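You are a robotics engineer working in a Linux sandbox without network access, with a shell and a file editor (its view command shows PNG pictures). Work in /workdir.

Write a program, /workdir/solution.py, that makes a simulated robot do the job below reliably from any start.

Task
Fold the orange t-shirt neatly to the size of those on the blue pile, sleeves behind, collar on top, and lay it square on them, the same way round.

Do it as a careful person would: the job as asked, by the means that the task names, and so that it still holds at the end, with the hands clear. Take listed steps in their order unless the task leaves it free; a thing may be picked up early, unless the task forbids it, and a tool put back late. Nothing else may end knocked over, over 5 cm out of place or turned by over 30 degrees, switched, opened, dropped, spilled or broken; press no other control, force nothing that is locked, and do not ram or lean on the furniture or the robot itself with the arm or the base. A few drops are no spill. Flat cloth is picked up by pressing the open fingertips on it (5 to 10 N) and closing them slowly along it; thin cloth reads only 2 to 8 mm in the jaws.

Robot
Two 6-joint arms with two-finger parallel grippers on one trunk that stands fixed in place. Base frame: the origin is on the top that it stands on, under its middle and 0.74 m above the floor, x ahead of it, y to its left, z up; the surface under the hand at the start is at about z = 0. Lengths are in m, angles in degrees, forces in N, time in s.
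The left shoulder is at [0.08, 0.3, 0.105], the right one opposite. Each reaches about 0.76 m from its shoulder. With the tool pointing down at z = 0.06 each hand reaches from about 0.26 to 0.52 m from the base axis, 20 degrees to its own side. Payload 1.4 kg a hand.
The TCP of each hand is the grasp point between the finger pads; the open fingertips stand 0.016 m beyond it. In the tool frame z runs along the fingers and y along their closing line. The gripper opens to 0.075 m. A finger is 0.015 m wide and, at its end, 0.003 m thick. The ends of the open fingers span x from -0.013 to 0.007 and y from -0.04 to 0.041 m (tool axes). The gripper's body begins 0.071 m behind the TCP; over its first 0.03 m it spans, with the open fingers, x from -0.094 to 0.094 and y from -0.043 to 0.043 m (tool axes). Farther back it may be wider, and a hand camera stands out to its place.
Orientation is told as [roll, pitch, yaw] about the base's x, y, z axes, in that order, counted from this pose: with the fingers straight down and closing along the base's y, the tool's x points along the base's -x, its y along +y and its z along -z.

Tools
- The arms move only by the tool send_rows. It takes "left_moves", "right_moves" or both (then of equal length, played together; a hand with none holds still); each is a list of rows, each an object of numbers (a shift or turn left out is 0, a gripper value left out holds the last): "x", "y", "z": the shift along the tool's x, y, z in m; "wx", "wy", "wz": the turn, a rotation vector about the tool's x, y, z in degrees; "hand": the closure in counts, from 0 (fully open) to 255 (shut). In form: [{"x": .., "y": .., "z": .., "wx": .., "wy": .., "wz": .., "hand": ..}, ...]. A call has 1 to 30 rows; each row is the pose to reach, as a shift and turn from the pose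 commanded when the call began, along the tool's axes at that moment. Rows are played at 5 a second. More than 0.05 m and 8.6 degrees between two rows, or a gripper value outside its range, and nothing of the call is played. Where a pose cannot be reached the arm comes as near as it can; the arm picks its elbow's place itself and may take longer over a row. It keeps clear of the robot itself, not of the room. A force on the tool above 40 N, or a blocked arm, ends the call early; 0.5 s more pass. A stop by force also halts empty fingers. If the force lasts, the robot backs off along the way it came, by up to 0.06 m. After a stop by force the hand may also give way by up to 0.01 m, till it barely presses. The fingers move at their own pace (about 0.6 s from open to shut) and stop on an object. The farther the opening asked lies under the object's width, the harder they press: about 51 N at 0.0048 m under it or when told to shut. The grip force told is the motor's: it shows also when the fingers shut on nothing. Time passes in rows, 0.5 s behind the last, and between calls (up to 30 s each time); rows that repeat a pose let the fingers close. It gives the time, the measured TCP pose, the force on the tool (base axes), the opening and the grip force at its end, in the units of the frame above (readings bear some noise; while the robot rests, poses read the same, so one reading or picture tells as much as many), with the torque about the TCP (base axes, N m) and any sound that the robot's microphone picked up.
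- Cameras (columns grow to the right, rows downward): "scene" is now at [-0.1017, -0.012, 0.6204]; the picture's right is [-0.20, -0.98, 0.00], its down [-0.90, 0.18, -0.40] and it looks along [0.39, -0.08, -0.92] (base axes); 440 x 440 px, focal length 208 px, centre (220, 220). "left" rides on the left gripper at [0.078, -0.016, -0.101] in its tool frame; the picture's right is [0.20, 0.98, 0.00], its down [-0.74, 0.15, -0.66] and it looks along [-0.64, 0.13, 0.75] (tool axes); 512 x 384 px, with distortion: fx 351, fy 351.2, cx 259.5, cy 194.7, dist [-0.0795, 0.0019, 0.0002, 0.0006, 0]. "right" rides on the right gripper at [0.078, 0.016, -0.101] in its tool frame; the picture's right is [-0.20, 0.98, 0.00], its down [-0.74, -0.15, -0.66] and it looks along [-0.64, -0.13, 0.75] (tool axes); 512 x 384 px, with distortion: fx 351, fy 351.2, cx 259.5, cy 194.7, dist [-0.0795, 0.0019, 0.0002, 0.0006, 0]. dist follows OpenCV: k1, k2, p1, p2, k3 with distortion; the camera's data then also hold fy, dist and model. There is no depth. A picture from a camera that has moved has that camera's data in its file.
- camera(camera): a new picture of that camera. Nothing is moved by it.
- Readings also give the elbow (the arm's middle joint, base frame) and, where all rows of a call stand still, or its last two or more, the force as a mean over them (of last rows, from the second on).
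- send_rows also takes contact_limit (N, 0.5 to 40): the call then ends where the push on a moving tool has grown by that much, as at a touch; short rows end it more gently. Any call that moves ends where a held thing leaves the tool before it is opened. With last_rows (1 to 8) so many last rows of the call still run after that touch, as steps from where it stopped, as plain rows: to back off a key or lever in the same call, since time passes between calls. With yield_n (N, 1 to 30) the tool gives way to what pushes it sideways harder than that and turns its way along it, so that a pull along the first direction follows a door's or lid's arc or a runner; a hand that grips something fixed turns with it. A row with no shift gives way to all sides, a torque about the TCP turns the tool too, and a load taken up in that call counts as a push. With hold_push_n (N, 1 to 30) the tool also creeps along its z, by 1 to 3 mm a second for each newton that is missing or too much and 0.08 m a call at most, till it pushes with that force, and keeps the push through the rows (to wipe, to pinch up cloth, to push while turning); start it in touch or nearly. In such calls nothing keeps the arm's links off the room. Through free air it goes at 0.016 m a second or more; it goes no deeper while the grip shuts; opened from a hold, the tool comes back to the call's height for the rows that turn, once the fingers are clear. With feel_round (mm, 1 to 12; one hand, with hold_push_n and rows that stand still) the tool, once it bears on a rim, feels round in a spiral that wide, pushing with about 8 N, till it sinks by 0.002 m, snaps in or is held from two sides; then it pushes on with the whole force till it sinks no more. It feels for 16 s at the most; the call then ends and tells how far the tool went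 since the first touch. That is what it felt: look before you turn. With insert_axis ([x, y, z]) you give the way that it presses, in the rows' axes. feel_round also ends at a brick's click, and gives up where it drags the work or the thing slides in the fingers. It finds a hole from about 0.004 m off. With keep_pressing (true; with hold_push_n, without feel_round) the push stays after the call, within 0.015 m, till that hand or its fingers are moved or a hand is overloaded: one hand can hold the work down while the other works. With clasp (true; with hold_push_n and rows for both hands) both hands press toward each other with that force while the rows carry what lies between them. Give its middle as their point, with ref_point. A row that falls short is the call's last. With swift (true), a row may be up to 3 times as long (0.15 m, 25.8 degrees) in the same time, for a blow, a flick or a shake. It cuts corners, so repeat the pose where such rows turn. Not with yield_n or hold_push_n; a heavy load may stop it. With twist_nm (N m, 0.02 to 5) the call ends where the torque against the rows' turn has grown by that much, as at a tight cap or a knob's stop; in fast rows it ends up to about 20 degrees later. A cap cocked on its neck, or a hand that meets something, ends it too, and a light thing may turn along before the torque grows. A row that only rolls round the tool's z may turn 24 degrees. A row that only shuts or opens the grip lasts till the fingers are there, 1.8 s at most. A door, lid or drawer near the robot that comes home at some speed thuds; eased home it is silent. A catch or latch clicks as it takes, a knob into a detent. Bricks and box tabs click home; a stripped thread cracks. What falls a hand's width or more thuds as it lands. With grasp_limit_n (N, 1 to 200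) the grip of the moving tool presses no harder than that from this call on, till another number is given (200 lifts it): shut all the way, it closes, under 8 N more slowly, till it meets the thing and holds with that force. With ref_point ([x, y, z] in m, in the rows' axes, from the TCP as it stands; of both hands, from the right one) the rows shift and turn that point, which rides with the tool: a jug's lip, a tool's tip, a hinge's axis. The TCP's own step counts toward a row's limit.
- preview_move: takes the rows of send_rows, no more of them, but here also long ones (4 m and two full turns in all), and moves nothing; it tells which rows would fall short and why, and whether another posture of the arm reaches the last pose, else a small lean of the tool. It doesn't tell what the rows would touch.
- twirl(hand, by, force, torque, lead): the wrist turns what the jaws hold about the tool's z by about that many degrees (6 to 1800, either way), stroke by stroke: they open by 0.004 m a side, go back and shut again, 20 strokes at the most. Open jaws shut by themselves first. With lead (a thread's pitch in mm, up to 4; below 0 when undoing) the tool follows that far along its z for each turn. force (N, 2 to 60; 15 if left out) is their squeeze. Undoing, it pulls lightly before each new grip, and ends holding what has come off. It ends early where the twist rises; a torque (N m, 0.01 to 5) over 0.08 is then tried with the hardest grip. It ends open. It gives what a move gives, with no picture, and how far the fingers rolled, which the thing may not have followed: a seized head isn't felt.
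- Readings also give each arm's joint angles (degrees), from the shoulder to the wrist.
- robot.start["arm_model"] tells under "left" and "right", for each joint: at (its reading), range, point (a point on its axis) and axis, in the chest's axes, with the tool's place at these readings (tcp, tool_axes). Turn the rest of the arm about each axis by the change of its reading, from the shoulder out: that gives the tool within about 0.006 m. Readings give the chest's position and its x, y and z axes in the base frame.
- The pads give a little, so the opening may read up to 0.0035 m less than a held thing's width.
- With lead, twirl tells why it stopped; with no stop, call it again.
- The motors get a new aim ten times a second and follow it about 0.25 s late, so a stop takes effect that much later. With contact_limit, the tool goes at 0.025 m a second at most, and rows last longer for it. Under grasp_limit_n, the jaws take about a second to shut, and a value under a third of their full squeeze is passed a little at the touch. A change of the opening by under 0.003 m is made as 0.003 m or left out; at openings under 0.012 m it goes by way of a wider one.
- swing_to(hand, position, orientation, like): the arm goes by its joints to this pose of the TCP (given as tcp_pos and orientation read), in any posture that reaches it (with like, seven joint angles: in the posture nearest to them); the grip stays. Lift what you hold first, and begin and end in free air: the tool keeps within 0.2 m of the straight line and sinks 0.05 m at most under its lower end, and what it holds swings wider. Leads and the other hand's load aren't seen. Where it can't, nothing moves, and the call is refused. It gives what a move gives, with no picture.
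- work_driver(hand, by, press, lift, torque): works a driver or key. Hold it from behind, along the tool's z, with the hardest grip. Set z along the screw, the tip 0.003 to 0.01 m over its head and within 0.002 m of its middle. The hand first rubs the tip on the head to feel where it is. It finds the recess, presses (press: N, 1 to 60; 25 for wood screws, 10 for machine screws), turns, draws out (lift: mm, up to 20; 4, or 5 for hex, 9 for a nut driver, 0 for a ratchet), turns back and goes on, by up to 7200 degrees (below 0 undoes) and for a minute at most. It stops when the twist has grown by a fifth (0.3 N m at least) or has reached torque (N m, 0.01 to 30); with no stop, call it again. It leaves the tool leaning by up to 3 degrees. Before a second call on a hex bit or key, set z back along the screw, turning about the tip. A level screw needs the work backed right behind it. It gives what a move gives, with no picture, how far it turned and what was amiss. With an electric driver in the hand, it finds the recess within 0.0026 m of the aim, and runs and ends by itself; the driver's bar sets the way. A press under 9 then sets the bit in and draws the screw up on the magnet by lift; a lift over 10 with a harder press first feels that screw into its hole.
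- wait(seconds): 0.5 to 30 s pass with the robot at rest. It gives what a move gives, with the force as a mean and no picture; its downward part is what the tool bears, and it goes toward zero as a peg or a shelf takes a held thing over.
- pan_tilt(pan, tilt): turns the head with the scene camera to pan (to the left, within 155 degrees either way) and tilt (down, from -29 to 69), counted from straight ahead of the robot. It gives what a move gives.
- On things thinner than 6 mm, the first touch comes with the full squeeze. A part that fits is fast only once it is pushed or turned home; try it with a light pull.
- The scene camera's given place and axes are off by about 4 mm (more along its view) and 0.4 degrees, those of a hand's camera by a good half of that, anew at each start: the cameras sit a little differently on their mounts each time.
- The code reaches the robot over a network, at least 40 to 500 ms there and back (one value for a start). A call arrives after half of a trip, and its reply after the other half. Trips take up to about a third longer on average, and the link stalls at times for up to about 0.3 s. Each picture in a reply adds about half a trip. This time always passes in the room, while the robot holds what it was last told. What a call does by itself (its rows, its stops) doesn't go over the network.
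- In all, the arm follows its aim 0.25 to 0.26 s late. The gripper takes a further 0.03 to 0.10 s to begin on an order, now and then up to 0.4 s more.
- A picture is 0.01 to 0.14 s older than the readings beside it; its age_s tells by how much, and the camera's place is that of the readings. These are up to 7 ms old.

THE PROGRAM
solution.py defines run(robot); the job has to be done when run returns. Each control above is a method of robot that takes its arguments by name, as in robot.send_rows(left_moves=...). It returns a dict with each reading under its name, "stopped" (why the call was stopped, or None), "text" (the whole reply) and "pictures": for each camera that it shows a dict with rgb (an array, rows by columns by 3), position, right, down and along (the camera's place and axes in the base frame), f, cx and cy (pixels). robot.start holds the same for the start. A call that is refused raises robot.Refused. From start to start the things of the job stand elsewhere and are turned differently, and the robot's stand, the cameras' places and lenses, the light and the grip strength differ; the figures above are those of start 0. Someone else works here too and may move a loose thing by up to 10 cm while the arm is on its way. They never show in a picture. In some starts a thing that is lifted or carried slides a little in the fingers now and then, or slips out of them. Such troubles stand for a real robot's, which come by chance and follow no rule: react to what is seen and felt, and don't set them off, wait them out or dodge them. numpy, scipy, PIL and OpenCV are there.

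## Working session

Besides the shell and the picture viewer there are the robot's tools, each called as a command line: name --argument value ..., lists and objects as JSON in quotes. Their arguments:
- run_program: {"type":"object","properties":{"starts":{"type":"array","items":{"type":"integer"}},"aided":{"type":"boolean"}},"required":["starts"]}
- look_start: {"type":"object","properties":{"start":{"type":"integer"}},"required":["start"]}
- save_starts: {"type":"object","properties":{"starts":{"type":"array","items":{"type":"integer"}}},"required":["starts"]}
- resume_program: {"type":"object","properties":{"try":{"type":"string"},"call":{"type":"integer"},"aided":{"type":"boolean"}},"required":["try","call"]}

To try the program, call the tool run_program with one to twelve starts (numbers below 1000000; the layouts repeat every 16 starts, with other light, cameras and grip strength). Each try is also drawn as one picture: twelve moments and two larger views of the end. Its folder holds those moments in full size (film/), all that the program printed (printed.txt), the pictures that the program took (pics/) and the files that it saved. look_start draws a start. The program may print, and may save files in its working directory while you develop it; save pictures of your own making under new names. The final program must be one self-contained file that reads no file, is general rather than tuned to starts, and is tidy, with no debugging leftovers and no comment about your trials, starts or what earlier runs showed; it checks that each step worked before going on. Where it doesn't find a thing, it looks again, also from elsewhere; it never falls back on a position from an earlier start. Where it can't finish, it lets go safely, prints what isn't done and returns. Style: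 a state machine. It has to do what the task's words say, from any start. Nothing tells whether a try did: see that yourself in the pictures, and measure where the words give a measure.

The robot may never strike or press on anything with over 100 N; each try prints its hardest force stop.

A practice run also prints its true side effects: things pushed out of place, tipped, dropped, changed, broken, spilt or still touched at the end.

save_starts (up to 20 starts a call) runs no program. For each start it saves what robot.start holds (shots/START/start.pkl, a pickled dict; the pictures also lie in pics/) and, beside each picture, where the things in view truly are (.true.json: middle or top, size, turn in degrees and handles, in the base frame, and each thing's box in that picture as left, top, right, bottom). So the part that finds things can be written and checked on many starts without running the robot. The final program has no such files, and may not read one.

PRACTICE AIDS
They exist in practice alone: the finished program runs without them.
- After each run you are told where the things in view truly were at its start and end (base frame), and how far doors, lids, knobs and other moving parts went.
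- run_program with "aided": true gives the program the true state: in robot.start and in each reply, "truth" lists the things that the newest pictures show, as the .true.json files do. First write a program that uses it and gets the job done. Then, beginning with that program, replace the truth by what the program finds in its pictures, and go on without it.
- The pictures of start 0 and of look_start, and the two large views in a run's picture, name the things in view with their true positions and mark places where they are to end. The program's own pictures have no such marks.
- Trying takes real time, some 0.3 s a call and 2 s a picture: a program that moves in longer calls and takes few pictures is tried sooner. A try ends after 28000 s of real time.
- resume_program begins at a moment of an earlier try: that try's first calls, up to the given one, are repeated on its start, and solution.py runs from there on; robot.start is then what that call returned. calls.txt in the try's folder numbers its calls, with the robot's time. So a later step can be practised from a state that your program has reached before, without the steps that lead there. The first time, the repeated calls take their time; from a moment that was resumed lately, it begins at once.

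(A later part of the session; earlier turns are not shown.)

View /tmp/a.png

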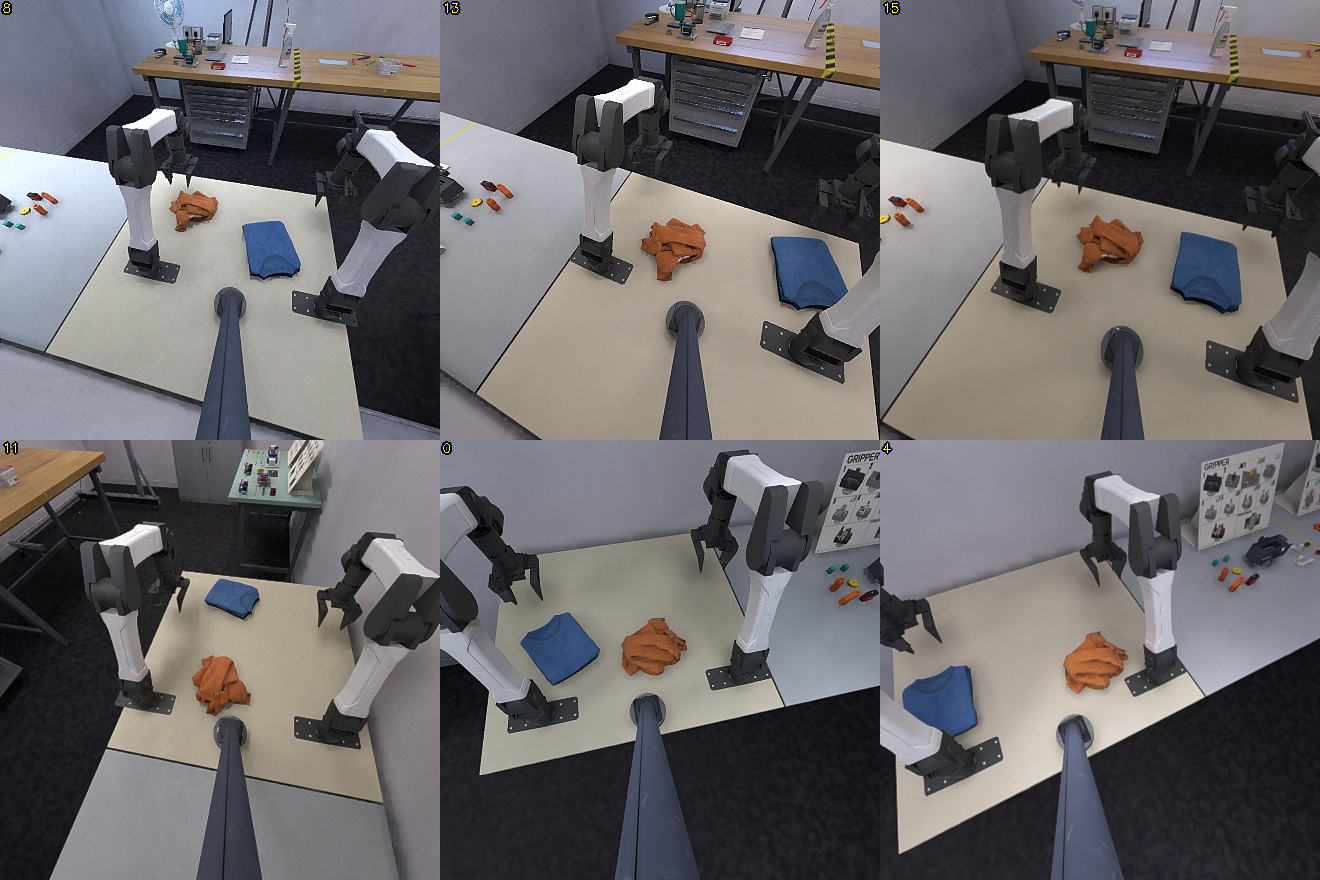

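```bash
cd /workdir; cat dev/ed.py dev/fake.py dev/dry.py dev/ld.py; grep -n "patch" src/d_moves.py src/f_job.py | cut -c1-170
```

```text
import glob
def _p(f): return '/workdir/'+f if '.' in f else glob.glob('/workdir/src/'+f+'*.py')[0]
def sub(f,a,b):
    f=_p(f); s=open(f).read(); assert s.count(a)==1,(f,s.count(a),a); open(f,'w').write(s.replace(a,b))
def cut(f,a,b,new):
    """replace from the start of a up to (not including) b"""
    f=_p(f); s=open(f).read(); i=s.index(a); j=s.index(b,i) if b else len(s); open(f,'w').write(s[:i]+new+s[j:])
# dry run of solution.py against a robot that only follows rows and replays one picture
import sys,os,pickle,numpy as np,runpy
from scipy.spatial.transform import Rotation as Rot
class Fake:
    class Refused(Exception): pass
    def __init__(s,st,pics=None):
        s.start=pickle.load(open(f'/workdir/shots/{st}/start.pkl','rb')); s.r={k:v for k,v in s.start.items() if k!='pictures'}; s.r['text']=''; s.pics=pics
    def pan_tilt(s,**k): return dict(s.r)
    def wait(s,**k): return dict(s.r)
    def swing_to(s,hand,position,orientation): s.r[hand+'_tcp_pos']=position; s.r[hand+'_orientation']=orientation; return dict(s.r)
    def camera(s,camera):
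        if s.pics and camera=='scene':
            d=pickle.load(open(s.pics.pop(0) if len(s.pics)>1 else s.pics[0],'rb')); return {'pictures':{camera:d['pic']},'truth':d['truth'],'stopped':None}
        return {'pictures':{camera:s.start['pictures'][camera]},'stopped':None}
    def send_rows(s,swift=False,**k):
        R0=np.diag([-1.,1,-1]); sc=3 if swift else 1
        for h in ('left','right'):
            rows=k.get(h+'_moves')
            if not rows: continue
            assert len(rows)<=30
            lp=np.zeros(3); lr=Rot.identity()
            for r in rows:
                p=np.array([r[a] for a in 'xyz']); w=Rot.from_rotvec([r['w'+a] for a in 'xyz'],degrees=True)
                assert np.linalg.norm(p-lp)<=0.05*sc and np.degrees((w*lr.inv()).magnitude())<=8.6*sc,(p-lp,np.degrees((w*lr.inv()).magnitude()))
                lp,lr=p,w
            R=Rot.from_euler('xyz',s.r[h+'_orientation'],degrees=True).as_matrix()@R0
            s.r[h+'_tcp_pos']=list((np.array(s.r[h+'_tcp_pos'])+R@lp).round(5)); s.r[h+'_orientation']=list(Rot.from_matrix(R@lr.as_matrix()@R0).as_euler('xyz',degrees=True))
            s.r[h+'_tcp_pos']=[float(v) for v in s.r[h+'_tcp_pos']]
            s.r[h+'_gripper_width']=max(0.003,0.075*(1-rows[-1]['hand']/255)); s.r[h+'_grip_force']=50; n=len(rows)
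        s.r['clock']+=0.2*n+0.7
        return dict(s.r)
if __name__=='__main__':
    for st in sys.argv[1:]:
        os.makedirs(f'/tmp/fk_start{st}',exist_ok=True); os.chdir(f'/tmp/fk_start{st}')
        f=Fake(int(st)); runpy.run_path('/workdir/solution.py')['run'](f); print(st,'clock',round(f.r['clock']))
# dry run with an ideal shirt: checks that every planned move is within reach.  args layout:hold
import sys,os
sys.path.insert(0,'/workdir/dev')
from fake import Fake
exec(open('/workdir/dev/ld.py').read()); exec(open('/workdir/dev/dbg.py').read())
TIME_CAP=150; MOST_TROUBLES=2
sighted=lambda h,s,spot,*a:spot
real_lay=Held.lay_down; real_fold=fold_over; real_top=top_view; real_track=track_pile; real_go=let_go; real_draw=Tow.draw; real_init=Job.__init__
W={}
def draw(P,up):
    v=np.full(MAP_SHAPE+(3,),170,np.uint8); v[filled(W['job'].table.pile.corners())]=(40,80,160); v[filled(P)]=(200,90,40)
    if up is not None: v[filled(up)]=(230,230,230)
    return v
def init(self,r): real_init(self,r); W['job']=self
Job.__init__=init
top_view=lambda p,h: W['view'] if 'view' in W else real_top(p,h)
track_pile=lambda p,pile,top: pile
PRINT=np.array([[-.02,.12],[.02,.12],[.02,.15],[-.02,.15]])
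def lay(self,l,d):
    real_lay(self,l,d); J=W['job']; st=sys._getframe(1).f_code.co_name
    O=SHIRT_OUTLINE
    if st in('spread','put_down'): hold=HANDLES[list(HOLDS[W['h']])]
    elif st=='turn_over': hold=HANDLES[list(J.take.hold)]
    else: hold=J.planner.fold_hold; O=O.copy(); O[:,0]=J.planner.first_side*np.minimum(O[:,0]*J.planner.first_side,0.095)
    P,up=as_held(hold,O); W['view']=draw(l.place(P),l.place(as_held(hold,PRINT)[0]) if up else None); W['l']=l
def taut(self,station,step):
    if len(self.sides)==2:
        self.span=W.get('span',0.42) if step>0.03 else self.span+0.01; self.go([station])
Held.pull_taut=taut; Held.lay_down=lay
def fold(h,i,r):
    real_fold(h,i,r); J=W['job']
    if len(r)==2: O=SHIRT_OUTLINE.copy(); O[:,0]=O[:,0].clip(-.0925,.0925); W['view']=draw(W['l'].place(as_held(J.planner.fold_hold,O)[0]),None)
fold_over=fold
def show(p): W['p']=p; W['view']=draw(p.corners(),Oblong(p.point(0.03,0),p.axis,0.04,0.04).corners())
def go(h,sides,gap=0.028):
    if gap>0.03 and len(sides)==2: a=-W['job'].down; show(Oblong((h.tip('left')+h.tip('right'))[:2]/2+0.0675*a,a,0.225,0.19))
    real_go(h,sides,gap)
let_go=go
def tdraw(self,t,a):
    W.setdefault('trail',[]).append((t,a)); W.setdefault('p0',W['p']); real_draw(self,t,a); show(self.expected())
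Tow.draw=tdraw
real_cc=choose_crossing
def choose_crossing(h,p,s): W['strip']=s; return real_cc(h,p,s)
def one(a):
    st,h=(a.split(':')+['0'])[:2]; W.clear(); W["span"]=[0.25,0.34,0.45,0.5][(int(st)+int(h))%4]; W['h']=int(h)
    d=f'/tmp/fk_start{st}_{h}'; os.makedirs(d,exist_ok=True); os.chdir(d); os.system('rm -f *.jpg *.pkl')
    f=Fake(int(st)); t0=time.process_time(); out=sys.stdout; sys.stdout=open(os.devnull,'w'); run(f); sys.stdout=out
    L=open('log.txt').read().split('\n')
    print(a,'clock',round(f.r['clock']),'cpu %.0f'%(time.process_time()-t0),' '.join(g.split('_')[1] for g in sorted(glob.glob('t*.jpg')) if 'watch' not in g).replace('.jpg',''),'|',L[-2].split()[-1],'|',' '.join(' '.join(l.split()[2:]) for l in L if ' crossing' in l or ' tow ' in l),*{'\n     '+' '.join(l.split()[2:]) for l in L if 'TROUBLE' in l or 'Error' in l},flush=True)
    im=np.full(MAP_SHAPE+(3,),60,np.uint8); T=W['job'].table
    poly(im,[[0,T.edge['left']],[T.far,T.edge['left']],[T.far,-T.edge['right']],[0,-T.edge['right']]],(120,120,120))
    for o in ROBOT_FEET: poly(im,o.corners(),(200,200,200))
    poly(im,T.pile.corners(),(255,100,0))
    if 'strip' in W: poly(im,W['strip'].corners(),(0,255,255))
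    if 'p0' in W:
        poly(im,W['p0'].corners(),(0,140,255))
        for t,an in W['trail']:
            H=t; t=H-TOW_BAR*direction(an); poly(im,t,(0,255,0),False); poly(im,H,(0,0,255),False)
            for k in range(0,len(t),3): poly(im,[t[k],H[k]],(150,150,150),False)
    im=cv2.resize(im[60:410,60:540],None,fx=0.9,fy=0.9,interpolation=cv2.INTER_AREA); label(im,a); return im
if __name__=='__main__':
    import multiprocessing as mp
    with mp.Pool(min(os.cpu_count(),8)) as p: grid(p.map(one,sys.argv[1:],1),4)
import pickle,glob,json,sys,time
for f in sorted(glob.glob('/workdir/src/*.py')): exec(compile(open(f).read(),f,'exec'))
def shot(k):
    s=pickle.load(open(f'/workdir/shots/{k}/start.pkl','rb'))
    t=json.load(open(glob.glob(f'/workdir/shots/{k}/**/*scene*.true.json',recursive=True)[0]))
    return s,(t if isinstance(t,list) else t.get('things',t))
def grid(ims,cols,out='/tmp/a.png'):
    ims=list(ims); ims+=[ims[0]*0]*(-len(ims)%cols)
    cv2.imwrite(out,np.vstack([np.hstack(ims[i:i+cols]) for i in range(0,len(ims),cols)]))
def label(im,t,y=12):
    cv2.putText(im,t,(2,y),0,0.42,(0,0,0),3); cv2.putText(im,t,(2,y),0,0.42,(0,255,255),1)
def poly(im,P,c=(255,255,255),closed=True): cv2.polylines(im,[(to_cell(np.array(P)[:,:2])*8).round().astype(np.int32)],closed,c,1,cv2.LINE_AA,3)
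src/d_moves.py:94:def pinch(hands, grips, patch):
src/d_moves.py:104:            elif patch is not None:
src/d_moves.py:105:                grip.spot = sighted(hands, side, grip.spot, patch, grip.floor + CLOTH_TOP)
src/d_moves.py:112:            press[side] -= np.clip(wanted + hands.lag(side)[2], -0.012, 0.008 if patch is not None else 0.0)
src/d_moves.py:124:def sighted(hands, side, spot, patch, height):
src/d_moves.py:128:    shift, fit = seen_shift(picture, hidden, is_orange, patch, height, spot)
src/d_moves.py:162:def sight_goals(hands, goals, frames, way, patch):
src/d_moves.py:167:    seen = {side: sighted(hands, side, goals[side], patch, CLOTH_TOP) for side in SIDES}
src/f_job.py:18:    def __init__(self, state, grips, lay, patch, hold=None, trusts=None):
src/f_job.py:19:        self.state, self.grips, self.lay, self.patch, self.hold, self.trusts = state, grips, lay, patch, hold, trusts
src/f_job.py:65:            cloth = MAP_XY[orange_patch(top_view(self.picture, self.table.pile_top))]
src/f_job.py:111:        shirt, corners, handles = self.shirt, corners_of(self.shirt.patch), {}
src/f_job.py:131:                yield Take(self.fold_first_side, dict(zip(SIDES, grips)), planner.fold_lay, shirt.patch)
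src/f_job.py:144:                           self.shirt.patch, hold=hold)
src/f_job.py:148:        heaped = self.shirt.patch.sum() * CELL ** 2 < HEAP_AREA
src/f_job.py:149:        patch = orange_patch(top_view(self.picture, self.floor + HEAP_TOP)) if heaped else self.shirt.patch
src/f_job.py:150:        tips, inwards, sharpness = map(np.array, zip(*corners_of(patch)))
src/f_job.py:167:            yield Take(self.spread, {side: grips[k] for side, k in picks}, self.planner.usual_lay, None if heaped else patch,
src/f_job.py:172:        pinch(self.hands, self.take.grips, self.take.patch)
src/f_job.py:219:        u, v = (shirt.own(outline_of(shirt.patch)) * mirror).T
src/f_job.py:233:        pinch(self.hands, grips, shirt.patch)
src/f_job.py:248:        goals = sight_goals(self.hands, goals, frames, self.down, strip.patch)
src/f_job.py:249:        pinch(self.hands, grips, strip.patch)
src/f_job.py:277:        self.robot.note("PACKET %.3f x %.3f fill %.2f over %.3f" % (packet.length, packet.width, packet.fill, packet.overhang), "print", print_shows(view
src/f_job.py:280:        if packet.neat(*PACKET_SIZE) and print_shows(view, orange_patch(view)):
src/f_job.py:292:        pinch(self.hands, {tow.side: tow.grip}, self.packet.patch)
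```

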